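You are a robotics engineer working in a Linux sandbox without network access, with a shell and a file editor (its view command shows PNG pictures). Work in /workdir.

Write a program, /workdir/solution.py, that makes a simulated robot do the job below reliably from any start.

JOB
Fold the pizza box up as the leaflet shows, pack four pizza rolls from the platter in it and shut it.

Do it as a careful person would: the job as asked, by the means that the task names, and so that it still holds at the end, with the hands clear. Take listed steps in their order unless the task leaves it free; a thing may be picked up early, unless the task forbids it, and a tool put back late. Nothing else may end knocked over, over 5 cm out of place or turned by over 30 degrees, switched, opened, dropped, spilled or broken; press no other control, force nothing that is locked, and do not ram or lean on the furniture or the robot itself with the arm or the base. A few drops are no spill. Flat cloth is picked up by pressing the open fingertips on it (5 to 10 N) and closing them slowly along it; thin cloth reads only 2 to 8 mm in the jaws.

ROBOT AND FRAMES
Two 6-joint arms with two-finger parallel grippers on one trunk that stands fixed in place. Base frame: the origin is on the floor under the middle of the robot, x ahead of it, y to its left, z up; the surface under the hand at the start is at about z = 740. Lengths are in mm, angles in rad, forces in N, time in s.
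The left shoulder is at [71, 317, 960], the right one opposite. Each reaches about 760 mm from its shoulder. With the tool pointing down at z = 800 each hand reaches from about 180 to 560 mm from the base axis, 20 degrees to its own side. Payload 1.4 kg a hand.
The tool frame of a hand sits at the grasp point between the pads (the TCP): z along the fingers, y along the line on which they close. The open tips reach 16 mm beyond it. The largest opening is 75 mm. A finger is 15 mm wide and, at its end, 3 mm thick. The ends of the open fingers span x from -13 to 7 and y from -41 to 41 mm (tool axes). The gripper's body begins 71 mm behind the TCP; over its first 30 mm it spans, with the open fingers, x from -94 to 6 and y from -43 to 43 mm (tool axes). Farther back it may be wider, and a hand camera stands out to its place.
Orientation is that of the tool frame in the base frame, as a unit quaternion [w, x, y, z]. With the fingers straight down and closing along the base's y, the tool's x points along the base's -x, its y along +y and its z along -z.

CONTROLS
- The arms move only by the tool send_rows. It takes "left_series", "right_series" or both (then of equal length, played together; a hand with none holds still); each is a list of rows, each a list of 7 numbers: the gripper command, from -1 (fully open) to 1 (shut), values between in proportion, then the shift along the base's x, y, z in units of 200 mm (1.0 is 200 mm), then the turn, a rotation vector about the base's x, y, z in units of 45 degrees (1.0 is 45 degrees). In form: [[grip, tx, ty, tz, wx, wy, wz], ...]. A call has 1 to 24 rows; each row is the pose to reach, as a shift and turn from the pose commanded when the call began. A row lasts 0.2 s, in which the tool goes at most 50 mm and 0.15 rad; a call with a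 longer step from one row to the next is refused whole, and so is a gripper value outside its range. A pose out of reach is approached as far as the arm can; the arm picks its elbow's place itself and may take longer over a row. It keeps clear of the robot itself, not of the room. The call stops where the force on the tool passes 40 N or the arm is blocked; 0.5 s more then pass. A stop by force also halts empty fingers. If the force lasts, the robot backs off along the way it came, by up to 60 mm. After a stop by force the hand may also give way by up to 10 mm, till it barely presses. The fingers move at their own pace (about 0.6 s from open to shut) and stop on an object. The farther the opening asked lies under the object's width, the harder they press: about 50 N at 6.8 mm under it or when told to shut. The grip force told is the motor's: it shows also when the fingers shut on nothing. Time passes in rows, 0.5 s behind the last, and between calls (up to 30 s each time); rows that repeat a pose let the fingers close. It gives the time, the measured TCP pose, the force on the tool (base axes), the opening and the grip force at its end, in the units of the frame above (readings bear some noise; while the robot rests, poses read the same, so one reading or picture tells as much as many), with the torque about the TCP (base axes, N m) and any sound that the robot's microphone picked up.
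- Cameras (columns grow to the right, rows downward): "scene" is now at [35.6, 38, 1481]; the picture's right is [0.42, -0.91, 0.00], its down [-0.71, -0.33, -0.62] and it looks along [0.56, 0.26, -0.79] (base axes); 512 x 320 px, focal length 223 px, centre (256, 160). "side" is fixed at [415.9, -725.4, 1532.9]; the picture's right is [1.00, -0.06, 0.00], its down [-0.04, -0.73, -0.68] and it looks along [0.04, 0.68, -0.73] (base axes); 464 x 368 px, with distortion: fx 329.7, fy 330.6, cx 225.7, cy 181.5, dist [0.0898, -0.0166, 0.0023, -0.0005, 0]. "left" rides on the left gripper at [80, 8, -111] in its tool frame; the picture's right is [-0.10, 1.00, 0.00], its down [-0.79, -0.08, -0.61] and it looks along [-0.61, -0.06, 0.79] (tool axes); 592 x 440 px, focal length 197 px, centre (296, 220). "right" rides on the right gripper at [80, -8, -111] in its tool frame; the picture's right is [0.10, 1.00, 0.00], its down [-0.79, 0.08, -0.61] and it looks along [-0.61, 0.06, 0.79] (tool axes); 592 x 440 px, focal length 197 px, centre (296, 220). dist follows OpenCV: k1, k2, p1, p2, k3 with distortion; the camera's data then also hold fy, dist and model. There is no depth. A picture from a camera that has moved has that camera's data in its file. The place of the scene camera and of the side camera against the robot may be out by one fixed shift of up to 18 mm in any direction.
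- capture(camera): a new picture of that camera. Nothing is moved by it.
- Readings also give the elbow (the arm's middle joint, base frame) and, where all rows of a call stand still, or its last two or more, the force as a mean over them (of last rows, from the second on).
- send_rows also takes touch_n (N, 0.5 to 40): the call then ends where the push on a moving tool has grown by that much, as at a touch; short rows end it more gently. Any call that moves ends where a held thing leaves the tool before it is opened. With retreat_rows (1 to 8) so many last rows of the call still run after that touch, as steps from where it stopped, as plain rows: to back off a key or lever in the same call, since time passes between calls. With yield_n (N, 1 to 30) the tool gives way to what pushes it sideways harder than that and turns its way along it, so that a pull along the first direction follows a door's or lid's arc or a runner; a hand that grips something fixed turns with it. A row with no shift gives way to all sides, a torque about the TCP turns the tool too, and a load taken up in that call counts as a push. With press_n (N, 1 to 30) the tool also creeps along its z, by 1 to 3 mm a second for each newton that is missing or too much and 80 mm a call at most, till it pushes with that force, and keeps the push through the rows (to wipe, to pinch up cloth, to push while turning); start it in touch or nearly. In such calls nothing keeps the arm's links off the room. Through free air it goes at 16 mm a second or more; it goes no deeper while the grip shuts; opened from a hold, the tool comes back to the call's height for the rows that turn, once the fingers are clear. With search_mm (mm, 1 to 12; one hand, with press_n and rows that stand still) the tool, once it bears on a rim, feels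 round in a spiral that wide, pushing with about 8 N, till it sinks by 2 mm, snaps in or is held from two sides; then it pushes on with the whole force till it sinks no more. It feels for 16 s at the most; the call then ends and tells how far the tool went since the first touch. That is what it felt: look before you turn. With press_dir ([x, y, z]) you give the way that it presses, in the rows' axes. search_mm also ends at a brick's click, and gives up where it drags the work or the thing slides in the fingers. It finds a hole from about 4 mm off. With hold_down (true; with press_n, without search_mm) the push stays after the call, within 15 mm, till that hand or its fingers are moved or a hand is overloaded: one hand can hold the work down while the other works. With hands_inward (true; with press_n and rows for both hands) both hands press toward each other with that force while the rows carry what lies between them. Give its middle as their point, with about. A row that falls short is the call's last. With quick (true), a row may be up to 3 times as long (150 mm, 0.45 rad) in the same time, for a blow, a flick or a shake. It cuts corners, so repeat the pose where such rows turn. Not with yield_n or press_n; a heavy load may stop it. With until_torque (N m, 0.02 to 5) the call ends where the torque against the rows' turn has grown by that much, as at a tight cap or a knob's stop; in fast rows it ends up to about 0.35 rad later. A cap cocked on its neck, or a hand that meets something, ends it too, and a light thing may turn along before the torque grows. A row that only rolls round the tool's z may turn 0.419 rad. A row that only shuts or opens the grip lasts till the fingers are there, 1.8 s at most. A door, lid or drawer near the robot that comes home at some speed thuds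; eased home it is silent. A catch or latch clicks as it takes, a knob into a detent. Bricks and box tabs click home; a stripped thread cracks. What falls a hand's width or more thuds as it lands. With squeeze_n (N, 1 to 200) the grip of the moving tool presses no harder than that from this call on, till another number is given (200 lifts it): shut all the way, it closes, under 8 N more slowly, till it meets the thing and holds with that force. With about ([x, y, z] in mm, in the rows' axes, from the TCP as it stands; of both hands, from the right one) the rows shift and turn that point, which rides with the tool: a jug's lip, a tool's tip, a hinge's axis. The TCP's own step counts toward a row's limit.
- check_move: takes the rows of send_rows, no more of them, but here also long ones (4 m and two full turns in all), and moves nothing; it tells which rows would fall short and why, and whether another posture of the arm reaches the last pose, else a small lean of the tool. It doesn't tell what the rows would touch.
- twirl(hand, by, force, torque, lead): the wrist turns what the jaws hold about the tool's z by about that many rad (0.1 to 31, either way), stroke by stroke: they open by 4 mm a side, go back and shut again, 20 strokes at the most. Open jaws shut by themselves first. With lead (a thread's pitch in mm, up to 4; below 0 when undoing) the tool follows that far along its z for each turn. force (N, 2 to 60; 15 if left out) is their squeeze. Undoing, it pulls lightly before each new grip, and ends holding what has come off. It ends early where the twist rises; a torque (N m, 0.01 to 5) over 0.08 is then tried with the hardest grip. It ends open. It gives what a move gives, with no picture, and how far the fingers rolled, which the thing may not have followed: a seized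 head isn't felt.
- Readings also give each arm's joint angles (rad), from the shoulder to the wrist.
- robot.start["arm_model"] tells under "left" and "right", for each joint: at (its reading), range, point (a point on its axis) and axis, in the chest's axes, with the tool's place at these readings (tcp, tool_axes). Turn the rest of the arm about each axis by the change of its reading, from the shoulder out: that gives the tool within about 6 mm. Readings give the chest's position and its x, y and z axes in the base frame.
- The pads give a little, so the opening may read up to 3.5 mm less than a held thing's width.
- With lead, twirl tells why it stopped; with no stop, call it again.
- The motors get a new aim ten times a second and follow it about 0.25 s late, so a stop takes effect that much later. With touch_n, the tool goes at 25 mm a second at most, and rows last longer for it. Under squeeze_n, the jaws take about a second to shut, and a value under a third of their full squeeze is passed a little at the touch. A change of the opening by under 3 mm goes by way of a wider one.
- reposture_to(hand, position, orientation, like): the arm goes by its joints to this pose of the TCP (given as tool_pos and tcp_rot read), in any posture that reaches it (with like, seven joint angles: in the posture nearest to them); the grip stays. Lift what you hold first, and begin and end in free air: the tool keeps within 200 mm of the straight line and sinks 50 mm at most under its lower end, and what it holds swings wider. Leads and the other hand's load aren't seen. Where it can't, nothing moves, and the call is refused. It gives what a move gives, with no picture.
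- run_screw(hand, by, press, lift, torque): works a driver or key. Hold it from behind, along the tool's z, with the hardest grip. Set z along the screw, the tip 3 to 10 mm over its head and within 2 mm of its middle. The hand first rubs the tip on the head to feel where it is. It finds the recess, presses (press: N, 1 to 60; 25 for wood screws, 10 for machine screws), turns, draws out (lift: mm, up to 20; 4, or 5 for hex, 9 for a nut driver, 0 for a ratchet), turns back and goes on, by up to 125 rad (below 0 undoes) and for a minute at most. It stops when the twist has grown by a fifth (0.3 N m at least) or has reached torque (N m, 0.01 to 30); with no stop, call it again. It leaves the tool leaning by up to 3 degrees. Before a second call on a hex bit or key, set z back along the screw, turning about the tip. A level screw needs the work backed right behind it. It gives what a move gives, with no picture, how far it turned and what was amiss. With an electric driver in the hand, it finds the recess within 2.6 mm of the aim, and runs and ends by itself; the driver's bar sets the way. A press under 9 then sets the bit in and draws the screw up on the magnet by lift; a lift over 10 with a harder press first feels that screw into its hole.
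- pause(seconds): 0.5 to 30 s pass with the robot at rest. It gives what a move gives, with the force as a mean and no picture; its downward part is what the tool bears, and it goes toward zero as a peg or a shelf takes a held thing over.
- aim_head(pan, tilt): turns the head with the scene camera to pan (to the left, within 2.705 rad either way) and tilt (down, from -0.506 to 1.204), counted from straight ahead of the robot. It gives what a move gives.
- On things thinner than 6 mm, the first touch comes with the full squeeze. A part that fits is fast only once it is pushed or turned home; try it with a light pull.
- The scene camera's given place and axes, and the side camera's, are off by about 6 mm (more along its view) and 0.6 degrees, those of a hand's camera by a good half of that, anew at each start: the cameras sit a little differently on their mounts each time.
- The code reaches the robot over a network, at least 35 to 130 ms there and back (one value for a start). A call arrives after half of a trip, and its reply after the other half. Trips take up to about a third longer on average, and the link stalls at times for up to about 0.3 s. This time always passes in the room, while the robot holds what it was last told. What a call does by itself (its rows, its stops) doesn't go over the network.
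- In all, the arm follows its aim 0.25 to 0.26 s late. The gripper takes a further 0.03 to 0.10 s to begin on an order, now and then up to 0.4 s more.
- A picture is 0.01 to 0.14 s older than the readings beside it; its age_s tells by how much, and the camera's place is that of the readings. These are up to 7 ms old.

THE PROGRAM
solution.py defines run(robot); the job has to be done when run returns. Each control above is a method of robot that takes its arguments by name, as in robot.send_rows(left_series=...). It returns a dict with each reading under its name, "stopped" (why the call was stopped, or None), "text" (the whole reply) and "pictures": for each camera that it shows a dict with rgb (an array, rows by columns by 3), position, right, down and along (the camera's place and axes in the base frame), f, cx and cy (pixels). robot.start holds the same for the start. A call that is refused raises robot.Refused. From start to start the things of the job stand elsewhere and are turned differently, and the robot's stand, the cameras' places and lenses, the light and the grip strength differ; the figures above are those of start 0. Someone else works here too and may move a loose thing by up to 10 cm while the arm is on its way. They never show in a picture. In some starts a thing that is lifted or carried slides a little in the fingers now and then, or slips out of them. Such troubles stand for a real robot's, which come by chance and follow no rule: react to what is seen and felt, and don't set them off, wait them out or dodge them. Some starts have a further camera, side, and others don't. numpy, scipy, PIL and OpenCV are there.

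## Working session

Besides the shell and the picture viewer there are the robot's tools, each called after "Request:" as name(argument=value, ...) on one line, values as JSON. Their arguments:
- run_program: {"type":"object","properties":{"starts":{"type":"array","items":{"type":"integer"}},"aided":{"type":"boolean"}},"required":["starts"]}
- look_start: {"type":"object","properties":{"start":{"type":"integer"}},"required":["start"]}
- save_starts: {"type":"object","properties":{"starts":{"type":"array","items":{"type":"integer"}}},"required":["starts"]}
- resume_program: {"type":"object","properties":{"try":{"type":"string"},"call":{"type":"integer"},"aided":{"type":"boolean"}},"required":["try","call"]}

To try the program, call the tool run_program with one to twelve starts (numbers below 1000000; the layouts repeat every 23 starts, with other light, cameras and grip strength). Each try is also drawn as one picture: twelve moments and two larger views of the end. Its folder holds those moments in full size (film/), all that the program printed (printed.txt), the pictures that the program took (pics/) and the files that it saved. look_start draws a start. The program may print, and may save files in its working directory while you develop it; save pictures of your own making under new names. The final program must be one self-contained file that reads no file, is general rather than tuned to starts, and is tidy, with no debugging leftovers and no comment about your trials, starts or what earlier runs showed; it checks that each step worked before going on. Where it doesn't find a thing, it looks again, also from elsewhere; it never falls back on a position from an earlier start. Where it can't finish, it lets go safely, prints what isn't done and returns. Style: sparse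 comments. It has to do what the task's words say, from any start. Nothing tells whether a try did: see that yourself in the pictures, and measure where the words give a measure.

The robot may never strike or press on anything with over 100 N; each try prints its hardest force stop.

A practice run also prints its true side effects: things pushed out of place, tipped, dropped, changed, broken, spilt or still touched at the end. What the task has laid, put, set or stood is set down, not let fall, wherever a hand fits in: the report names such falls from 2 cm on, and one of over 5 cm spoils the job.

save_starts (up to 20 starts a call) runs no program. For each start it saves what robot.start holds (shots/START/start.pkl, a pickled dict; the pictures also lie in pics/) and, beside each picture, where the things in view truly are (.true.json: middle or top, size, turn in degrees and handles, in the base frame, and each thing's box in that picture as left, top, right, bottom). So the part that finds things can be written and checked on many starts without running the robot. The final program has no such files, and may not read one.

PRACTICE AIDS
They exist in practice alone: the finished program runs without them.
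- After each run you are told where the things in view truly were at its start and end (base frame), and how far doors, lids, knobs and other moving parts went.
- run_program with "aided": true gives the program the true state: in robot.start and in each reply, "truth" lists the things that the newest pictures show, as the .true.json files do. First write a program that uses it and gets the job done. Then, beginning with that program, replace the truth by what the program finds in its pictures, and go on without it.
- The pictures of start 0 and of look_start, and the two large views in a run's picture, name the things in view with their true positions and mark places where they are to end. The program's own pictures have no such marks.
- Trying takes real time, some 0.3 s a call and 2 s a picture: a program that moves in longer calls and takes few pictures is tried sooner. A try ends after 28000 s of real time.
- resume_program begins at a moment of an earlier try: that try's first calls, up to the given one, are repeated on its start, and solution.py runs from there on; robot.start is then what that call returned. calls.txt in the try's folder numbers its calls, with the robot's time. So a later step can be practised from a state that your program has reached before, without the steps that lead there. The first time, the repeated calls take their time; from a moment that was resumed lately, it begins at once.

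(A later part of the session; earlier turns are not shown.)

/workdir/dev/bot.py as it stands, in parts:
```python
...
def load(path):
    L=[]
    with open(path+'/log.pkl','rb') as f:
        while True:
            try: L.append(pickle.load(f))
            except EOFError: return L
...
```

```bash
cd /workdir; for d in runs/070*; do echo "== $d $(stat -c %w $d/out.txt | cut -c12-19) $(stat -c %y $d/out.txt | cut -c12-19)"; grep -E "^(MARK|While|   at|END|EXIT|Trace|All|Not|.*Error|   REF)" $d/out.txt | cut -c1-170; done
```

```text
== runs/070_start24 20:07:49 20:27:52
MARK find 0 t0 box[354 -84 741],1,0 
MARK sides 16 t30 box[354 -84 741],1,0 
MARK ears 100 t166 box[ 420 -183  742],1,0 fS=72 nS=72
While trying to turn the ears in: an ear does not stay in.
   at 170 turn_in:1498<ears:1514<attempt:1843
While trying to turn the ears in: an ear does not stay in.
   at 223 turn_in:1498<ears:1514<attempt:1843
While trying to turn the ears in: an ear does not stay in.
   at 272 turn_in:1498<ears:1514<attempt:1843
While trying to turn the ears in: an ear does not stay in.
   at 334 turn_in:1498<ears:1514<attempt:1843
EXIT
END 334 497.2 box[ 411 -188  742],1,0 fS=57 nFE=83 nS=72
== runs/070_start26 20:07:05 20:34:18
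MARK find 0 t0 box[ 484 -270  741],-43,0 
MARK sides 15 t29 box[ 484 -270  741],-43,0 
MARK ears 123 t187 box[ 409 -201  741],-1,0 fBE=-4 fFE=-4 fS=77 nS=71
MARK front 186 t303 box[ 409 -201  742],-1,0 fBE=85 fFE=84 fS=78 nBE=85 nFE=84 nS=71
While trying to lock the front wall: the inner wall did not come down.
   at 234 roll_front:1571<front:1611<attempt:1843
While trying to lock the front wall: the inner wall did not come down.
   at 306 roll_front:1571<front:1611<attempt:1843
While trying to lock the front wall: the inner wall did not come down.
   at 371 roll_front:1571<front:1611<attempt:1843
While trying to lock the front wall: the inner wall did not come down.
   at 430 roll_front:1571<front:1611<attempt:1843
EXIT
END 430 635.9 box[ 416 -186  741],0,0 FW=14 fBE=85 fFE=98 fS=75 nBE=85 nFE=98 nS=66 WT=88
== runs/070_start30 20:07:04 20:33:22
MARK find 0 t0 box[ 534 -105  741],-7,0 
MARK sides 15 t28 box[ 534 -105  741],-7,0 
While trying to fold the sides up: the place is out of reach.
   at 26 choose:967<approach:975<pinch:1272<fold:1435<sides:1448<attempt:1843
MARK ears 164 t259 box[ 437 -193  741],-2,0 fBE=-3 fFE=-3 fS=76 nS=69
While trying to turn the ears in: an ear does not stay in.
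   at 260 turn_in:1498<ears:1514<attempt:1843
MARK front 290 t457 box[ 405 -193  742],3,0 fBE=85 fFE=81 fS=78 nBE=83 nFE=84 nS=69
While trying to lock the front wall: the inner wall did not come down.
   at 344 roll_front:1571<front:1611<attempt:1843
While trying to lock the front wall: the inner wall did not come down.
   at 415 roll_front:1571<front:1611<attempt:1843
EXIT
END 415 626.2 box[ 403 -184  741],1,0 FW=51 IW=10 fBE=85 fFE=140 fS=60 nBE=85 nFE=143 nS=62 WT=158
== runs/070_start33 20:07:04 20:22:22
MARK find 0 t0 box[ 496 -164  741],9,0 
MARK sides 15 t27 box[ 496 -164  741],9,0 
While trying to fold the sides up: the place is out of reach.
   at 52 choose:967<approach:975<pinch:1272<fold:1435<sides:1452<attempt:1843
While trying to fold the sides up: the place is out of reach.
   at 116 choose:967<approach:975<crimp:1319<fold:1438<sides:1452<attempt:1843
While trying to fold the sides up: the place is out of reach.
   at 158 choose:967<approach:975<pinch:1272<fold:1435<sides:1452<attempt:1843
While trying to fold the sides up: the place is out of reach.
   at 201 choose:967<approach:975<pinch:1272<fold:1435<sides:1452<attempt:1843
EXIT
END 201 374.3 box[ 429 -185  741],7,0 fS=12
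== runs/070_start38 20:07:04 20:33:31
MARK find 0 t0 box[ 359 -200  741],21,0 
MARK sides 15 t28 box[ 359 -200  741],21,0 
MARK ears 120 t181 box[ 416 -200  741],-2,0 fS=74 nS=72
MARK front 193 t304 box[ 400 -195  742],-1,0 fBE=86 fFE=83 fS=75 nBE=84 nFE=84 nS=72
While trying to lock the front wall: the inner wall did not come down.
   at 247 roll_front:1571<front:1611<attempt:1843
While trying to lock the front wall: the inner wall did not come down.
   at 310 roll_front:1571<front:1611<attempt:1843
While trying to lock the front wall: the inner wall did not come down.
   at 380 roll_front:1571<front:1611<attempt:1843
While trying to lock the front wall: the inner wall did not come down.
   at 448 roll_front:1571<front:1611<attempt:1843
EXIT
END 448 632.5 box[ 410 -212  742],-6,0 FW=59 fBE=86 fFE=86 fS=71 nBE=84 nFE=87 nS=72 WT=36
== runs/070_start40 20:07:47 20:21:00
MARK find 0 t0 box[ 504 -207  741],-26,0 
MARK sides 15 t28 box[ 504 -207  741],-26,0 
MARK ears 124 t179 box[ 401 -203  741],-1,0 fBE=-3 fFE=-3 fS=76 nS=60
While trying to turn the ears in: an ear does not stay in.
   at 178 turn_in:1498<ears:1514<attempt:1843
While trying to turn the ears in: the place is out of reach.
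   at 195 choose:967<approach:975<ear:1479<turn_in:1497<ears:1514<attempt:1843
While trying to turn the ears in: the place is out of reach.
   at 208 choose:967<approach:975<ear:1479<turn_in:1497<ears:1514<attempt:1843
While trying to turn the ears in: the place is out of reach.
   at 221 choose:967<approach:975<ear:1479<turn_in:1497<ears:1514<attempt:1843
EXIT
END 221 339.4 box[ 400 -203  742],-1,0 fBE=-3 fFE=-2 fS=76 nS=47
```

```bash
cd /workdir; sed -n 1,26p runs/070_start24/out.txt | cut -c1-200; python3 - <<'EOF'
import sys,pickle,glob; sys.path.insert(0,'dev')
import numpy as np, exp
for d in sorted(glob.glob('runs/070*')):
    for n in('sides','ears'):
        try: j,_,th=pickle.load(open(f'{d}/ck_{n}.pkl','rb'))
        except: continue
        e=j['est']; print(d,n,e.x[:4]*[1,1,57.3,1],th['pizza box']['centre'],'edge',e.edge,j['head_error'],'leaf',min(e.leaflet,default=0),'off',np.degrees(e.x[exp.OFFSET['right']]))
EOF
```

```text
MARK find 0 t0 box[354 -84 741],1,0 
MARK sides 16 t30 box[354 -84 741],1,0 
 27 t51 pinch fS 86  | box[353 -84 742],1,0 fS=8
 41 t74 crimp fS True | box[357 -84 742],2,0 fS=73
 51 t103 shift  | box[ 417 -187  742],0,0 fS=73
 65 t120 pinch nS 86  | box[ 415 -188  742],0,0 fS=73 nS=4
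 75 t133 pinch nS 85.2  | box[ 420 -189  741],0,0 fS=72 nS=15
 90 t152 crimp nS True | box[ 418 -184  742],1,0 fS=72 nS=68
 100 t166 squeeze nS  | box[ 420 -183  742],1,0 fS=72 nS=72
MARK ears 100 t166 box[ 420 -183  742],1,0 fS=72 nS=72
  look 24 r look:1067<ear<turn_in [190, 204, 191, 204, 189, 208] n227 s0.84 hand[ 0.3 -0.1  0.8] box[-2.4 -0.2 -0.2] nFE:81/83 
 127 t214 ear nFE  | box[ 417 -183  742],0,0 fS=72 nFE=83 nS=72
 138 t228 ear fFE  | box[ 417 -183  742],0,0 fS=59 nFE=83 nS=72
  look 28 r look:1067<ear<turn_in [191, 192] n204 s0.89 hand[ 0.4 -0.1 -0.7] box[2.2 0.5 0. ] fFE:14/-2 
 149 t240 ear fFE  | box[ 417 -183  742],0,0 fS=57 nFE=83 nS=72
  look 30 r look:1067<ear<turn_in [210, 210] n223 s0.90 hand[0.4 0.1 0.2] box[-0.3 -0.1 -0.1] fFE:17/-1 
 160 t250 ear fFE  | box[ 417 -183  742],0,0 fS=57 nFE=83 nS=72
  look 31 r look:1067<approach<ear [219] n236 s0.88 hand[-0.4 -0.4 -0.2] box[-0.5 -0.1  0.1] fFE:17/-1 
  look 32 r look:1067<ear<turn_in [220, 207, 220, 213, 219, 222] n231 s0.84 hand[-0.1 -0.1 -0.3] box[-0.7 -0.2  0. ] fFE:2/-2 
 170 t260 ear fFE  | box[ 417 -183  742],0,0 fS=57 nFE=83 nS=72
While trying to turn the ears in: an ear does not stay in.
   at 170 turn_in:1498<ears:1514<attempt:1843
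  look 36 r look:1067<ear<turn_in [212, 211] n223 s0.90 hand[ 0.6  0.3 -0.7] box[0.7 1.7 0.2] fFE:16/-1 
 195 t310 ear fFE  | box[ 418 -181  742],0,0 fS=57 nFE=83 nS=72
  look 37 r look:1067<approach<ear [213] n232 s0.88 hand[-0.6 -0.2 -1.1] box[ 0.1  0.3 -0.1] fFE:8/-1 
  look 38 r look:1067<ear<turn_in [209, 211] n223 s0.90 hand[0.6 0.3 0.7] box[-0.6  0.3 -0. ] fFE:22/-1 
runs/070_start24 sides [326.1 -85.5  90.8 740. ] [354.0, -84.0, 741.0] edge 188.0 [-29.9  20.5] leaf (586.0, -40.0) off [-0.3  0.4  0.4  6.1  0.6  3. ]
runs/070_start24 ears [ 396.2 -184.1   90.6  740. ] [420.0, -183.0, 742.0] edge 188.0 [-29.9  20.5] leaf (586.0, -40.0) off [-0.3  0.4 -0.1  6.3  0.6  3.5]
runs/070_start26 sides [ 465.2 -268.5   47.3  740. ] [484.0, -270.0, 741.0] edge 240.0 [-10.8   5.5] leaf (662.0, -360.0) off [ 0.1 -0.1  0.4  4.1 -0.2  0.9]
runs/070_start26 ears [ 387.4 -197.    89.9  740. ] [409.0, -201.0, 741.0] edge 240.0 [-10.8   5.5] leaf (662.0, -360.0) off [-0.   0.2  0.7  3.7 -0.6  0.6]
runs/070_start30 sides [ 523.4 -107.3   82.1  740. ] [534.0, -105.0, 741.0] edge 304.0 [-20.6   2.7] leaf (722.0, -40.0) off [-0.1 -0.1  0.2  2.6  0.1  1.2]
runs/070_start30 ears [ 423.9 -193.1   87.7  740. ] [437.0, -193.0, 741.0] edge 304.0 [-20.6   2.7] leaf (722.0, -40.0) off [-0.1  0.3  0.2  2.3  0.6  1.2]
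runs/070_start33 sides [ 490.4 -166.7   98.6  740. ] [496.0, -164.0, 741.0] edge 356.0 [  0.4 -18.7] leaf (750.0, -40.0) off [0.2 0.2 0.2 1.1 2.  2.5]
runs/070_start38 sides [ 348.2 -199.5  111.   740. ] [359.0, -200.0, 741.0] edge 208.0 [-17.8  -1.5] leaf (578.0, -320.0) off [ 0.  -0.4  0.6  2.  -0.7 -3.7]
runs/070_start38 ears [ 402.4 -197.3   88.7  740. ] [416.0, -200.0, 741.0] edge 208.0 [-17.8  -1.5] leaf (578.0, -320.0) off [-0.  -0.1  0.6  1.9 -0.9 -4.2]
runs/070_start40 sides [ 491.  -210.8   63.5  740. ] [504.0, -207.0, 741.0] edge 250.0 [-5.  -2.8] leaf (656.0, -520.0) off [ 0.2 -0.   0.5  2.6  0.6 -1.6]
runs/070_start40 ears [ 382.5 -211.1   88.7  740. ] [401.0, -203.0, 741.0] edge 250.0 [-5.  -2.8] leaf (656.0, -520.0) off [ 0.1  0.2  0.5  2.4  1.  -1.9]
```

```bash
cd /workdir; awk '$1>=186 && $1<=234 || /look/ && 0' runs/070_start26/trace.txt | grep -v "^  look" | sed 's/box\[[^]]*\],//; s/[nf]BE=[0-9]* //g' | cut -c1-175
```

```text
186 t302.6 travel:943<park<ears r14 [-408.2  169.6  192.1] g25.9/0 F[ 6.  3. -2.] -1,0 fFE=84 fS=78 nFE=84 nS=71 
187 t304.9 travel:943<roll_front<front l7 [225.3  -5.7  46.8] g0.0/42 F[-2. -3. -3.] -1,0 fFE=84 fS=78 nFE=84 nS=71 
188 t309.8 travel:943<approach<roll_front r21 [-66.2 102.   70.9] g30.0/0 F[ 0. -2. -0.] -1,0 fFE=84 nFE=84 nS=71 
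189 capture {'camera': 'right'} look:1067<approach<roll_front 
190 t311.3 exact:870<grip<roll_front r2 [-65.1  99.6  26.8] g30.0/0 F[-3.  2.  0.] -1,0 fFE=84 nFE=84 nS=71 
191 t312.2 grip:1181<roll_front<front r1 [-65.4  99.4  26.3] g2.0/61 F[-0.  0. -0.] 0,0 fFE=84 nFE=84 nS=72 
192 t313.0 grip:1182<roll_front<front r1 [-65.4  99.3  26.3] g2.0/60 F[-0.  1. -0.] 0,0 fFE=84 nFE=84 nS=72 
193 capture {'camera': 'left'} roll_front:1554<front 
194 t314.6 roll_front:1557<front r2 [-67.9  99.   31. ] g2.0/60 F[ 1. -5. -2.] -1,8 BW=6 fFE=84 nFE=84 nS=72 
195 t315.4 exact:870<roll_front<front l1 [218.   -3.9  16.1] g0.0/43 F[1. 1. 2.] -1,8 BW=6 fFE=84 nFE=84 nS=72 
196 t316.6 roll_front:1559<front l3 [186.4  -4.8  15.3] g0.0/42 F[2. 4. 4.] -1,8 BW=6 fFE=84 nFE=84 nS=72 
197 t317.6 roll_front:1560<front r2 [-65.4  98.   25.6] g2.0/60 F[-2.  6. 10.] -1,1 FW=10 IW=4 fFE=84 nFE=84 nS=72 WT=5 
198 t318.4 follow:883<roll_front<front l1 [188.   -5.4  11.6] g0.0/42 F[ 2.  0. -0.] -1,0 FW=9 IW=4 fFE=84 nFE=84 nS=71 WT=5 
199 t319.4 follow:883<roll_front<front l2 [186.4  -6.1  13.9] g0.0/42 F[ 3. -0. -2.] -1,0 FW=10 IW=5 fFE=84 nFE=84 nS=71 WT=6 
200 t320.6 follow:883<roll_front<front l3 [172.1  -6.1  43.5] g0.0/43 F[ 3.  0. -2.] -1,0 FW=24 IW=8 fFE=84 nFE=84 nS=71 WT=10 
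201 t321.6 follow:883<roll_front<front l2 [155.9  -5.1  61.7] g0.0/42 F[ 3. -1. -2.] -1,0 FW=40 IW=7 fFE=84 nFE=84 nS=71 WT=8 
202 t322.4 follow:883<roll_front<front l1 [155.7  -5.1  61.9] g0.0/43 F[ 0. -6. -5.] -1,0 FW=40 IW=7 fFE=84 nFE=84 nS=71 WT=8 
203 t323.4 follow:883<roll_front<front l2 [147.5  -3.3  66.8] g0.0/42 F[ 2. -0. -2.] -1,0 FW=47 IW=7 fFE=84 nFE=84 nS=71 WT=8 
204 t324.2 follow:883<roll_front<front l1 [144.3  -2.7  70. ] g0.0/43 F[ 1. -1.  1.] -1,1 FW=50 IW=6 fFE=84 nFE=84 nS=72 WT=8 
205 t325.4 follow:883<roll_front<front l3 [121.   -2.4  84.7] g0.0/42 F[-1. -2. -1.] -1,0 FW=70 IW=6 fFE=84 nFE=84 nS=71 WT=7 
206 t326.2 follow:883<roll_front<front l1 [121.   -5.6  85.9] g0.0/42 F[ 1. -0. -0.] -1,0 FW=71 IW=5 fFE=84 nFE=84 nS=71 WT=6 
207 t327.2 follow:883<roll_front<front l2 [102.   -7.6  91.5] g0.0/42 F[4. 2. 2.] -1,0 FW=83 IW=5 fFE=88 fS=77 nFE=87 nS=71 WT=6 
208 t328.0 follow:883<roll_front<front l1 [101.2  -5.9  87.9] g0.0/42 F[2. 0. 0.] -1,0 FW=84 IW=5 fFE=88 fS=77 nFE=87 nS=71 WT=6 
209 t329.0 follow:883<roll_front<front l2 [87.1 -5.  84.2] g0.0/42 F[7. 4. 2.] -1,0 FW=93 IW=5 fFE=104 fS=77 nFE=99 nS=71 WT=7 
210 t330.2 follow:883<roll_front<front l3 [87.5 -7.8 62.3] g51.2/0 F[2. 1. 4.] -2,0 FW=97 IW=10 fFE=124 fS=75 nFE=113 nS=71 WT=12 
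211 t331.0 follow:883<roll_front<front l1 [89.2 -8.1 62.5] g51.2/0 F[2. 1. 1.] -2,0 FW=97 IW=9 fFE=122 fS=74 nFE=113 nS=71 WT=10 
212 t331.8 follow:883<roll_front<front l1 [89.4 -7.8 62.1] g51.4/0 F[ 2. -1.  2.] -2,0 FW=97 IW=9 fFE=121 fS=74 nFE=113 nS=71 WT=10 
213 t333.3 follow:883<roll_front<front l2 [84.7 -7.4 58.7] g50.7/1 F[ 2. -1.  2.] -2,0 FW=99 IW=12 fFE=128 fS=72 nFE=126 nS=71 WT=16 
214 t334.1 follow:883<roll_front<front l1 [86.4 -7.3 56.6] g50.7/1 F[ 1. -2.  6.] -2,0 FW=100 IW=11 fFE=129 fS=71 nFE=129 nS=71 WT=15 
215 t334.9 follow:883<roll_front<front l1 [89.7 -7.3 52.9] g50.7/1 F[3. 0. 6.] -2,0 FW=100 IW=10 fFE=130 fS=70 nFE=132 nS=71 WT=14 
216 t335.9 follow:883<roll_front<front l2 [85.  -7.7 47.2] g43.8/1 F[5. 2. 6.] -2,0 FW=104 IW=10 fFE=145 fS=69 nFE=150 nS=71 WT=30 
217 t336.7 follow:883<roll_front<front l1 [84.5 -7.5 46.4] g43.8/1 F[ 3. -0.  8.] -2,0 FW=104 IW=10 fFE=143 fS=68 nFE=150 nS=71 WT=33 
218 t337.5 follow:883<roll_front<front l1 [84.1 -7.  46.1] g43.8/1 F[ 4. -0.  9.] -2,0 FW=104 IW=10 fFE=142 fS=67 nFE=150 nS=71 WT=33 
219 t338.5 follow:883<roll_front<front l2 [81.1 -7.2 44.7] g37.9/0 F[ 8.  4. 12.] -2,0 FW=104 IW=9 fFE=142 fS=67 nFE=151 nS=70 WT=50 
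220 t339.3 follow:883<roll_front<front l1 [80.8 -7.3 43.9] g37.9/1 F[ 5.  1. 13.] -2,0 FW=105 IW=9 fFE=144 fS=68 nFE=152 nS=70 WT=52 
221 t340.1 follow:883<roll_front<front l1 [80.3 -8.  43.7] g37.9/0 F[ 6.  2. 13.] -2,0 FW=105 IW=8 fFE=145 fS=69 nFE=152 nS=70 WT=53 
222 t341.1 follow:883<roll_front<front l2 [77.1 -8.6 47.1] g30.0/0 F[ 9.  7. 18.] -2,0 FW=105 IW=8 fFE=147 fS=69 nFE=152 nS=70 WT=55 
223 t342.0 follow:883<roll_front<front l1 [ 76.6 -12.4  46.7] g30.0/0 F[ 9.  8. 18.] -3,0 FW=105 IW=7 fFE=148 fS=70 nFE=151 nS=70 WT=56 
224 t342.8 follow:883<roll_front<front l1 [ 76.8 -12.9  47. ] g30.0/0 F[ 7.  6. 17.] -3,0 FW=105 IW=7 fFE=148 fS=70 nFE=151 nS=70 WT=56 
225 t344.0 follow:883<roll_front<front l3 [ 75.4 -15.1  32.1] g20.3/3 F[2. 2. 9.] -3,0 FW=104 IW=7 fFE=172 fS=68 nFE=172 nS=70 WT=122 
226 t345.0 follow:883<roll_front<front l2 [ 76.2 -14.1  30.1] g20.6/5 F[-4. -1. 12.] -3,0 FW=104 IW=6 fFE=172 fS=68 nFE=172 nS=70 WT=123 
227 t346.0 follow:883<roll_front<front l2 [ 76.9 -13.6  28.8] g20.6/5 F[ 1.  3. 14.] -3,0 FW=104 IW=6 fFE=172 fS=68 nFE=172 nS=70 WT=124 
228 t347.5 follow:883<roll_front<front l2 [ 83.5 -16.8  27.7] g20.3/3 F[-0. -0. -0.] -4,0 FW=82 IW=6 fFE=164 fS=68 nFE=165 nS=70 WT=147 stopped in row 2 (left hand): the arm w
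229 t349.2 seat:1578<roll_front<front l2 [ 81.6 -17.2  30.7] g17.2/35 F[-3. -3.  0.] -4,1 FW=82 IW=-7 fFE=164 fS=68 nFE=165 nS=70 WT=158 
230 t350.2 seat:1579<roll_front<front l2 [ 81.7 -17.1  30.3] g17.4/30 F[3. 1. 1.] -4,1 FW=82 IW=-6 fFE=164 fS=68 nFE=165 nS=70 WT=158 
231 t351.5 seat:1586<roll_front<front l1 [ 84.5 -14.5  29. ] g30.4/1 F[-0. -0.  1.] -3,1 FW=73 IW=4 fFE=160 fS=68 nFE=161 nS=70 WT=143 
232 t352.5 seat:1587<roll_front<front l2 [89.8 -9.8 85.6] g30.2/0 F[ 7.  5. -1.] -3,1 FW=61 fFE=102 fS=68 nFE=102 nS=70 WT=90 
233 t353.3 roll_front:1568<front r1 [-70.1  96.8  29.2] g30.0/0 F[-1.  0. -0.] -3,0 FW=61 fFE=98 fS=68 nFE=98 nS=70 WT=89 
234 t354.3 roll_front:1569<front r2 [-69.1  98.5  78. ] g30.0/0 F[-2.  3. -2.] -3,0 FW=61 fFE=98 fS=68 nFE=98 nS=70 WT=89 
```

```bash
cd /workdir; grep -l "^pitched" runs/*/out.txt; f=$(grep -l "^pitched" runs/*/out.txt | tail -1); grep -A22 "^pitched" $f | sed 's/box\[[^]]*\],//' | cut -c1-170; grep -n "squeeze" runs/070_start26/trace.txt | grep -v look | sed 's/box\[[^]]*\],//; s/[nf]BE=[-0-9]* //g; s/<fold<sides//' | cut -c1-150; grep -n "def squeeze" -A22 dev/job.py | cut -c1-250
```

```text
runs/041_start58/out.txt
runs/043_start58/out.txt
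runs/044_start58/out.txt
runs/046_start58/out.txt
runs/047_start58/out.txt
runs/048_start58/out.txt
runs/049_start58/out.txt
runs/052_start58/out.txt
pitched t524.8 l[95.9 -6.2 25.8] ph75 g8.5/52 F[-5. -5.  0.] 0,6 FL=93 fW=85 nW=91
under t528.8 r[ -6.6 219.8   6.4] ph53 g0.0/39 F[ 6. -3.  2.] 0,5 FL=93 nW=91 fW=85
down t529.8 l[94.3 -7.  24.6] ph75 g8.5/52 F[8. 7. 4.] 0,0 FL=93 LID=3 nW=91 fW=85
[205.  36.] t530.8 r[ -7.1 215.7  30.1] ph54 g0.0/39 F[-6.  8. -3.] 0,0 FL=93 LID=6 nW=91 fW=85
[193.  70.] t532.0 r[ -8.  205.5  63.1] ph54 g0.0/39 F[-1.  5. -2.] 0,0 FL=93 LID=11 nW=91 fW=85
[170. 106.] t533.2 r[ -7.9 185.6  99.5] ph55 g0.0/40 F[-3.  8. -0.] 0,0 FL=93 LID=23 nW=91 fW=85
[138. 138.] t534.4 r[ -7.9 146.6 132.7] ph53 g0.0/40 F[-3.  5.  1.] 0,0 FL=93 LID=40 fW=85 nW=91
[101. 161.] t535.6 r[ -6.6 106.3 155.5] ph53 g0.0/39 F[-5.  6. -0.] 0,0 FL=93 LID=54 nW=91 fW=85
[ 63. 174.] t536.8 r[ -6.6  69.  168.5] ph53 g0.0/40 F[-2.  3.  0.] 0,0 FL=93 LID=69 nW=91 fW=85
[ 25. 178.] t537.9 r[ -6.3  29.4 175.2] ph53 g0.0/39 F[-3.  3.  0.] 0,0 FL=93 LID=84 nW=91 fW=85
[ -6. 178.] t539.1 r[ -5.7   0.1 175. ] ph53 g0.0/39 F[-1.  3.  1.] 0,0 FL=93 LID=91 nW=91 fW=84
[-31. 175.] t540.1 r[-12.3 -11.  175.1] ph55 g0.0/39 F[-1.  8.  4.] 1,0 FL=93 LID=91 nW=91 fW=84
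left t543.7 r[ -4.8 197.7 165.3] ph52 g0.0/39 F[ 5. -5. -1.] 0,0 FL=93 LID=41 nW=91 fW=84
end t545.5 l[95.  -5.8 69.7] ph76 g29.6/0 F[ 1.  0. -0.] 0,0 FL=93 LID=41 nW=91 fW=84
  look 60 l [65, 75, 70, 42, 48, 51, -30] (91, 0.52, 0.6) hand [-0.6 -0.6  0.1] box [ 1.6 -1.   0.6] WT:80/76 LID:4/41 nW:96/91 LOST
  look 61 l [86, 87, 100] (187, 0.78, 1.0) hand [-1.4 -2.6  2.6] box [-0.8  1.1  0.7] WT:80/76 nBE:72/90 LID:-3/41 nW:96/91 
MARK rear 385
134:114 t174.4 travel:943<approach<squeeze r2 [ 0.3 89.9 66.3] g75.0/0 F[0. 1. 0.] 0,0 fFE=-4 fS=77 nS=68 
137:116 t176.6 exact:870<squeeze<fold r2 [ 0.8 87.7 17.7] g75.0/0 F[-1.  4.  3.] 0,0 fFE=-4 fS=77 nS=68 
138:117 t178.0 squeeze:1381 r4 [ 1.8 88.9  5.5] g74.8/0 F[-0.  3. 12.] 0,0 fFE=-4 fS=77 nS=68 
139:118 t180.4 squeeze:1382 r6 [ 1.9 73.5 16. ] g54.6/0 F[-0.  4. 11.] 0,0 fFE=-4 fS=77 nS=94 
140:119 t182.6 squeeze:1383 r8 [ 2.2 66.3  6.2] g16.7/2 F[ 1.  6. 13.] -1,0 fFE=-4 fS=77 nS=125 
141:120 t183.6 squeeze:1383 r2 [ 2.3 66.2  6.2] g16.7/2 F[ 1.  5. 12.] -1,0 fFE=-4 fS=77 nS=125 
142:121 t185.9 squeeze:1387 r8 [ 1.5 94.4 12. ] g69.7/0 F[ 0. -1.  1.] -1,0 fFE=-4 fS=77 nS=71 
143:122 t186.9 squeeze:1389 r2 [ 0.6 87.  64.7] g69.9/0 F[ 0. -1. -1.] -1,0 fFE=-4 fS=77 nS=71 
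53:    def squeeze(s,n,peak,top=122,N=22,hold=3):
54-        w=WIDTH[n[-1]]; Hf=lambda:crease(s.ang,n); edge=w*np.cos(rad(s.e.ang(n)))+1.5; d=min(68-edge,40); g=d+edge; t=top-90
55-        pose=lambda x,fl,phi,g:finger(Hf(),x,-d,1.5,phi,g,fl,0,-1); end=(1.5+d*np.sin(rad(peak))+1.5*np.cos(rad(peak)))/np.sin(rad(peak-t))
56-        h=R_; o=s.reach(h,itertools.product(SPAN[n[-1]],(0,1)),lambda *o:[up(pose(*o,95,75),60),pose(*o,95,75),pose(*o,top,50)],75,lambda o:abs(o[0])/200,70)
57-        y=-side(o[1]); F=Hf()[:3,:3]@[0,-2,-N]; F2=Hf()[:3,:3]@[0,-6,-N]; s.show=[n]; print('squeeze',n,o,'d',round(d),'end',round(end,1))
58-        s.exact(h,up(pose(*o,95,75),10),75,2); s.move(h,[(pose(*o,95,75),75,F*k,y*37) for k in(0,.3,.65,1)])
59-        s.move(h,[(pose(*o,u,k),k,F,y*k/2) for u,k in zip(np.linspace(95,top,6),np.linspace(70,g-5,6))]); s.say('rolled',h,Hf(),y)
60-        ks=np.linspace(g-9,end-1.5,int((g-end-8)/4)); s.move(h,[(pose(*o,top,k),k,F2,y*k/2) for k in ks]); s.say('shut',h,Hf(),y); s.last=s.r.pause(seconds=hold); s.note(s.last); s.say('held',h,Hf(),y)
61-        s.move(h,[(pose(*o,top,k),k,F,y*k/2) for k in np.linspace(end+5,g-5,5)]+[(pose(*o,100,70),70)]); s.to(h,up(pose(*o,95,70),60))
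62-        s.e.shake(4,2); s.look(h,**{n:(s.e.ang(n)-4,peak*.55,97)})
63-    def shift(s,goal,n='nS',x=-45):
64-        w=WIDTH['S']; pose=lambda fl,p,lean:finger(crease(s.ang,n),x,*pol(w-24,s.e.ang(n)),s.e.ang(n)+lean,0,fl,p,0)
65-        def way():
66-            D=inv(s.B)@goal; return [blend(np.eye(4),D,t) for t in np.linspace(0,1,int(max(np.linalg.norm(D[:3,3])/15,abs(logr(D[:3,:3])[2])/.06))+2)]
67-        W=way(); make=lambda *o:[up(pose(*o),45)]+[X@pose(*o) for X in(W[0],W[len(W)//2],W[-1])]
68-        h=R_; o=s.reach(h,itertools.product((0,1),(0,-20,20),(0,10)),make,30,lambda o:abs(o[1])/100+o[2]/50,30)
69-        M=pose(*o); s.exact(h,M,30,1.5); s.move(h,[(M,0)]*2); A=s.at(h)
70-        s.move(h,[(X@M,0) for X in way()[1:]]); s.show=[n]; s.say('shifted',h); C=s.at(h)@inv(A); N=s.B@C
71-        s.to(h,C@M,30); s.to(h,up(C@M,45)); s.e.x[:3]=[*N[:2,3],np.arctan2(N[1,0],N[0,0])]; s.e.shake(6,4); s.look(h)
72-    def fold(s,n,goal):
73-        phis=itertools.cycle((86,85.2,86.8,86,84.5,87.5)); squeezed=0
74-        for k in range(12):
75-            a=s.e.ang(n)
```

```bash
cd /workdir; ls; ls dev; wc -l src/*.py; cat src/a_geometry.py
```

```text
dev
pics
runs
runs_tmp
shots
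solution.py
src
start0
tmp
bot.py
bot2.py
bot3.py
cal2.py
cal3.py
cal4.py
calfit.py
cfg
cfg.json
core.py
dry.py
ed.py
est.py
exp.py
job.py
kin.py
mk
mont.py
o
refit.py
rep.py
sol.py
sq
v.py
vis0.py
world.py
  369 src/a_geometry.py
  402 src/b_vision.py
  330 src/c_arms.py
  765 src/d_job.py
 1866 total
"""Folds a pizza box from its flat blank, packs four rolls in it and shuts it.

Lengths are in mm. The box frame stands on the table under the middle of the base panel, X toward
the front wall and Y toward the near side. In panel names n is near and f is far; S is a side,
FE and BE are ears, FW, WT and IW make the front wall, BW is the back wall, W a wing, FL the flap.
"""
import copy
import re
from itertools import cycle, product

import cv2
import numpy as np
from scipy.ndimage import map_coordinates
from scipy.spatial.transform import Rotation

HANDS = LEFT, RIGHT = 'left', 'right'
TABLE = 740
UP = np.array([0, 0, 1.])
DOWN = np.diag([-1., 1, -1])
rad, norm = np.radians, np.linalg.norm


class Stuck(Exception):
    """A step cannot go on as things stand."""


# ---- Rigid motions

def rotv(w):
    angle = np.sqrt(np.dot(w, w))
    if angle < 1e-12:
        return np.eye(3)
    x, y, z = np.asarray(w) / angle
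    K = np.array([[0, -z, y], [z, 0, -x], [-y, x, 0]])
    return np.eye(3) + np.sin(angle) * K + (1 - np.cos(angle)) * K @ K


def rx(deg):
    return rotv([rad(deg), 0, 0])


def ry(deg):
    return rotv([0, rad(deg), 0])


def rz(deg):
    return rotv([0, 0, rad(deg)])


def T(R=None, p=(0, 0, 0)):
    M = np.eye(4)
    M[:3, 3] = p
    if R is not None:
        M[:3, :3] = R
    return M


def inv(M):
    return T(M[:3, :3].T, -M[:3, :3].T @ M[:3, 3])


def apply(M, points):
    return np.asarray(points, float) @ M[:3, :3].T + M[:3, 3]


def about(point, w):
    R = rotv(w)
    return T(R, point - R @ point)


def change(A, B):
    """The shift and the rotation vector that take pose A to pose B."""
    return B[:3, 3] - A[:3, 3], Rotation.from_matrix(B[:3, :3] @ A[:3, :3].T).as_rotvec()


def apart(A, B, mm, angle):
    """How many steps of this length or this turn lie between two poses."""
    shift, turn = change(A, B)
    return max(norm(shift) / mm, norm(turn) / angle)


def between(A, B, mm, angle):
    shift, turn = change(A, B)
    count = int(apart(A, B, mm, angle)) + 1
    return [T(rotv(t * turn) @ A[:3, :3], A[:3, 3] + t * shift)
            for t in np.arange(1, count + 1) / count]


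def x_y_yaw(M):
    return M[0, 3], M[1, 3], np.arctan2(M[1, 0], M[0, 0])


def raised(M, dz):
    return T(None, [0, 0, dz]) @ M


def drawn_back(M, distance):
    return M @ T(None, [0, 0, -distance])


def polar(r, deg):
    return r * np.array([np.cos(rad(deg)), np.sin(rad(deg))])


# ---- The arms

SIGN = {LEFT: -1, RIGHT: 1}
LIMITS = np.array([[-2.583, 3.019], [-1.535, 2.059], [.035, 3.054],
                   [-1.535, 1.535], [.035, 3.106], [-2.059, 2.059]])
STIFFNESS = np.array([80, 80, 80, 10, 10, 10])
UPPER_ARM, FOREARM, CRANK = 264., np.hypot(245, 60), np.arctan2(60, 245)
PARKED = {hand: T(DOWN, [215, -610 * SIGN[hand], 950]) for hand in HANDS}


def other(hand):
    return RIGHT if hand == LEFT else LEFT


def links(hand, Q):
    """For each posture in Q, the frames of the six links and of the tool."""
    s, Q = SIGN[hand], np.atleast_2d(Q).T
    A, out = np.eye(4), []
    for offset, axis, angle in (([60, -300 * s, 960], 2, s * Q[0]), ([20, 0, 0], 1, Q[1]),
                                ([0, 0, 264], 1, Q[2] - np.pi / 2),
                                ([245, 0, 60], 1, Q[3] - np.pi / 2),
                                ([0, 0, -74], 0, -s * (Q[4] - np.pi / 2)),
                                ([0, 0, 0], 2, -s * Q[5])):
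        M = np.tile(T(None, offset), (len(angle), 1, 1))
        i, j = (axis + 1) % 3, (axis + 2) % 3
        M[:, i, i] = M[:, j, j] = np.cos(angle)
        M[:, j, i], M[:, i, j] = np.sin(angle), -np.sin(angle)
        A = A @ M
        out.append(A)
    return out + [A @ T(DOWN, [-44, 0, -166.3])]


def fk(hand, q):
    return links(hand, q)[6][0]


def joint_axes(hand, q):
    """The tool's pose, and a point on and the direction of each joint's axis."""
    s, F = SIGN[hand], np.array(links(hand, q))[:, 0]
    local = [[0, 0, s], [0, 1, 0], [0, 1, 0], [0, 1, 0], [-s, 0, 0], [0, 0, -s]]
    return F[6], F[:6, :3, 3], np.einsum('nij,nj->ni', F[:6, :3, :3], local)


def ik(hand, M):
    """The joint angles for a pose and their least margin to a limit, below 0 out of reach."""
    s = SIGN[hand]
    wrist = apply(M, [-44, 0, -166.3]) - [60, -300 * s, 960]
    swing = np.arctan2(wrist[1], wrist[0])
    B = rotv([0, 0, -swing]) @ M[:3, :3] @ DOWN
    lean = np.arcsin(np.clip(-B[1, 2], -1, 1))
    pitch, roll = np.arctan2(B[0, 2], B[2, 2]), np.arctan2(B[1, 0], B[1, 1])
    r, z = np.hypot(*wrist[:2]) - 20 + 74 * np.sin(pitch), wrist[2] + 74 * np.cos(pitch)
    span = np.hypot(r, z)
    bend = np.arccos(np.clip((span**2 - UPPER_ARM**2 - FOREARM**2)
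                             / (2 * UPPER_ARM * FOREARM), -1, 1))
    shoulder = np.arctan2(r, z) - np.arctan2(FOREARM * np.sin(bend),
                                             UPPER_ARM + FOREARM * np.cos(bend))
    elbow = bend + CRANK
    q = np.array([s * swing, shoulder, elbow, pitch - shoulder - elbow + np.pi,
                  np.pi / 2 - s * lean, -s * roll])
    return q, min((q - LIMITS[:, 0]).min(), (LIMITS[:, 1] - q).min(),
                  (UPPER_ARM + FOREARM - 8 - span) / 100)


def postures(hand, poses):
    Q, margins = zip(*(ik(hand, M) for M in poses))
    return np.array(Q), min(margins)


def within_reach(hand, M):
    """A pose near M that keeps off the joint limits and off the stretched elbow."""
    q = ik(hand, M)[0]
    low = LIMITS[:, 0] + [.02, .02, .5, .02, .02, .02]
    q += max(low[2] - q[2], 0) * np.array([0, -.5, 1, -.5, 0, 0])
    return fk(hand, np.clip(q, low, LIMITS[:, 1] - .02))


def gravity_load(hand, q):
    """The weight's torque on the four middle joints, less its usual value."""
    _, points, axes = joint_axes(hand, q)
    F, torque = links(hand, q), np.zeros(6)
    for i, centre, kg in ((1, [0, 0, 132], 1.3), (2, [122, 0, 55], 1.), (3, [0, 0, -50], .45),
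                          (4, [0, 0, -10], .4), (5, [-10, 0, -75], .75)):
        moment = np.cross(apply(F[i][0], centre) - points[:i + 1], [0, 0, -9.81e-3 * kg])
        torque[:i + 1] += (moment * axes[:i + 1]).sum(1)
    return torque[1:5] - [10.5, 5, 0, 0]


def beads(a, b, radius, count):
    return [[*c, radius] for c in np.linspace(a, b, count)]


def finger_beads(gap):
    out = []
    for side, (x0, x1, z, r, count) in product((-1, 1), (
            (-4, 4, 13.5, 2.5, 2), (-16, 3, 0, 3.5, 3),
            (-31, 0, -20, 6.5, 3), (-48, -5, -40, 12, 3))):
        y = side * (gap / 2 + .8 * r)
        out += beads([x0, y, z], [x1, y, z], r, count)
    return out


ARM_BEADS = [(1, beads([0, 0, 60], [0, 0, 264], 45, 5)),
             (2, beads([0, 0, 0], [50, 0, 60], 45, 2) + beads([90, 0, 60], [245, 0, 60], 40, 5)),
             (3, beads([0, 0, 0], [60, 0, -25], 42, 2) + beads([70, 0, -74], [0, 0, -74], 38, 3)),
             (6, beads([-44, 0, -166], [-44, 0, -110], 34, 3)
              + beads([20, 0, -128], [85, 0, -118], 21, 4)
              + [b for y in (-32, 0, 32) for b in beads([-78, y, -76], [-10, y, -76], 18, 3)])]
FINGER_BEADS = len(finger_beads(0))


def spheres(hand, Q, gap):
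    """Spheres that fill the arm in each posture: their centres and radii, the fingers last."""
    F, centres, radii = links(hand, Q), [], []
    for i, part in ARM_BEADS + [(6, finger_beads(gap))]:
        part = np.array(part, float)
        centres.append(np.einsum('nij,kj->nki', F[i][:, :3, :3], part[:, :3])
                       + F[i][:, None, :3, 3])
        radii.append(part[:, 3])
    return np.concatenate(centres, 1), np.concatenate(radii)


def clear_of_room(P, r, leaflet):
    """Clearance from the robot's own trunk and from the leaflet, which leans back from its foot."""
    P, r = P[:, 5:], r[5:]
    gaps = [norm(np.maximum(np.maximum(low - P, P - high), 0), axis=-1) for low, high in
            np.array([[[-300, -430, 0], [180, 430, 880]], [[-100, -90, 880], [90, 90, 1600]]])]
    for x, y in leaflet:
        gaps.append(np.hypot(np.maximum(.97 * (x - P[..., 0] + .25 * (P[..., 2] - TABLE)), 0),
                             np.maximum(abs(P[..., 1] - y) - 20, 0)))
    return (np.min(gaps, 0) - r).min(1)


def clear_of_arm(P, r, P2, r2):
    keep = r > 10
    keep[-FINGER_BEADS::FINGER_BEADS // 2] = True
    distance = norm(P[:, keep, None] - P2[:, None, keep], axis=-1)
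    return (distance - r[keep, None] - r2[keep]).min((1, 2))


# ---- The blank

def mirrored(half):
    return half + [(x, -y) for x, y in half[::-1]]


def blank():
    """For each panel: its parent, a point on its crease, the way from there into it, its outline."""
    panels = {
        'base': (None, (0, 0), (1, 0), mirrored([(96.6, 91.6), (-96.6, 91.6)])),
        'FW': ('base', (96.6, 0), (1, 0), mirrored([(144.7, 92.5), (96.6, 92.5)])),
        'WT': ('FW', (144.7, 0), (1, 0), mirrored([(151.3, 88.5), (144.7, 88.5)])),
        'IW': ('WT', (151.3, 0), (1, 0), mirrored([(196.5, 33), (199.5, 35), (199.5, 66.5),
                                                   (196.5, 68.5), (196.5, 86.5), (151.3, 88.5)])),
        'BW': ('base', (-96.6, 0), (-1, 0), mirrored([(-96.6, 91.6), (-144.7, 91.6)])),
        'LID': ('BW', (-144.7, 0), (-1, 0), mirrored([(-144.7, 87), (-328, 87)])),
        'FL': ('LID', (-328, 0), (-1, 0), mirrored([(-328, 81.5), (-367.3, 71)]))}
    for side, m in (('n', 1), ('f', -1)):
        for name, parent, point, way, outline in (
                ('S', 'base', (0, 91.6), (0, 1),
                 [(93.2, 91.6), (93.2, 140), (-93.4, 140), (-93.4, 91.6)]),
                ('FE', side + 'S', (93.2, 116), (1, 0),
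                 [(93.2, 94.9), (152.5, 94.9), (152.5, 127.3), (133.5, 137.9), (93.2, 137.9)]),
                ('BE', side + 'S', (-93.4, 116), (-1, 0),
                 [(-93.4, 138), (-130, 138), (-149, 127.5), (-149, 94.7), (-93.4, 94.7)]),
                ('W', 'LID', (-236, 87), (0, 1),
                 [(-150, 87), (-153, 96), (-159, 104), (-169, 112.5), (-180, 119.5),
                  (-196, 126.8), (-305, 126.8), (-321.5, 87)])):
            panels[side + name] = (parent, (point[0], m * point[1]), (way[0], m * way[1]),
                                   [(x, m * y) for x, y in outline][::m])
    return panels


PANELS = blank()
NAMES = list(PANELS)
HINGES = NAMES[1:]
FLAT = np.zeros(len(HINGES))
SLOTS = [[(87.5, m * 32), (87.5, m * 68.5), (91.4, m * 68.5), (91.4, m * 32)][::m] for m in (1, -1)]
WIDTH = {'nS': 48.3, 'fS': 48.3, 'nW': 39.8, 'fW': 39.8, 'FL': 39.3}
LOCKED = dict(FW=89.6, WT=80, IW=100, nFE=90, fFE=90, nS=88.7, fS=88.7)


def hangs_on(name, root):
    return name is not None and (name == root or hangs_on(PANELS[name][0], root))


def frames(angles):
    """For each panel, the map from the flat blank, whose middle plane is z = 0, to the box frame."""
    F = {'base': T(None, [0, 0, 1.5])}
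    for name, angle in zip(HINGES, angles):
        parent, point, (x, y), _ = PANELS[name]
        F[name] = F[parent] @ about([*point, 0], [y * angle, -x * angle, 0])
    return F


def crease(angles, name):
    """A crease's frame: x along it, y into its panel as if that lay flat."""
    parent, point, way, _ = PANELS[name]
    y = np.array([*way, 0.])
    return frames(angles)[parent] @ T(np.c_[np.cross(y, UP), y, UP], [*point, 0])


def hull(outline):
    """A panel as half planes: outward normals and offsets."""
    corners = cv2.convexHull(np.float32(outline))[:, 0].astype(float)
    sides = np.roll(corners, -1, 0) - corners
    normals = np.c_[sides[:, 1], -sides[:, 0]] / norm(sides, axis=1)[:, None]
    normals *= np.sign(((corners - corners.mean(0)) * normals).sum(1))[:, None]
    return normals, (normals * corners).sum(1)


def edge_points():
    """Points on the cut edges and along the front wall's top: place, normal, panel, whether cut."""
    out = [([146.2, y, 0], [1, 0, 0], NAMES.index('FW'), False) for y in np.arange(-86, 87, 4.)]
    for i, (name, (parent, _, _, outline)) in enumerate(PANELS.items()):
        creases = [PANELS[c][1:3] for c in HINGES if name in (c, PANELS[c][0])]
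        for ring in map(np.array, [outline] + (SLOTS if parent is None else [])):
            for a, b in zip(ring, np.roll(ring, -1, 0)):
                if any(abs((a - point) @ way) + abs((b - point) @ way) < .1
                       for point, way in creases):
                    continue
                count, (x, y) = int(norm(b - a) / 4), (b - a) / norm(b - a)
                out += [([*(a + (b - a) * (k + .5) / count), 0], [y, -x, 0], i, True)
                        for k in range(count)]
    return map(np.array, zip(*out))


HULLS = [hull(PANELS[name][3]) for name in NAMES]
EDGE_POINT, EDGE_NORMAL, EDGE_PANEL, EDGE_CUT = edge_points()
EDGE_WHEN_LOCKED = ~np.isin(np.array(NAMES)[EDGE_PANEL], ['base', 'WT', 'IW', 'nFE', 'fFE'])
MOVED_BY = np.array([[hangs_on(name, hinge) for hinge in HINGES] for name in NAMES])


def clear_of_card(P, B, angles, skip):
    """Distance from the table and from the panels."""
    F, distance = frames(angles), P[..., 2] - B[2, 3]
    for name, (normals, offsets) in zip(NAMES, HULLS):
        if name not in skip:
            X = apply(inv(B @ F[name]), P)
            outside = np.maximum((X[..., :2] @ normals.T - offsets).max(-1), 0)
            distance = np.minimum(distance, np.hypot(outside, X[..., 2]) - 1.5)
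    return distance


def finger(frame, x, y, z, phi, gap, flip, pitch=0, which=0):
    """The tool's pose with a fingertip at x, y, z of a crease's frame.

    The hand stands at phi degrees over that frame's y and closes across the crease. The tip is
    that of the outer finger (which = 1) or of the inner one (-1), or the point between them (0).
    """
    R = rx(phi - 90) @ ry(pitch) @ rz(180 * flip) @ DOWN
    corner = np.clip(.5 - 60 * R[2, 0], -7, 6) if pitch else .5
    return frame @ T(R, [x, y, z] - R @ [corner, which * (-1)**flip * gap / 2, 16])


def over(X, Y, z, azimuth, lean=0):
    """The tool's pose with its tip over a point of the box frame, leaning along its own x."""
    return finger(T(rz(azimuth), [X, Y, 0]), 0, 0, z, 90, 0, 0, lean)


def lasting(peak):
    """The angle that a crease springs back to from this one."""
    return np.interp(peak, [14, 43, 91, 106, 120, 145, 160], [0, 17, 52, 55, 63, 82, 91])
```

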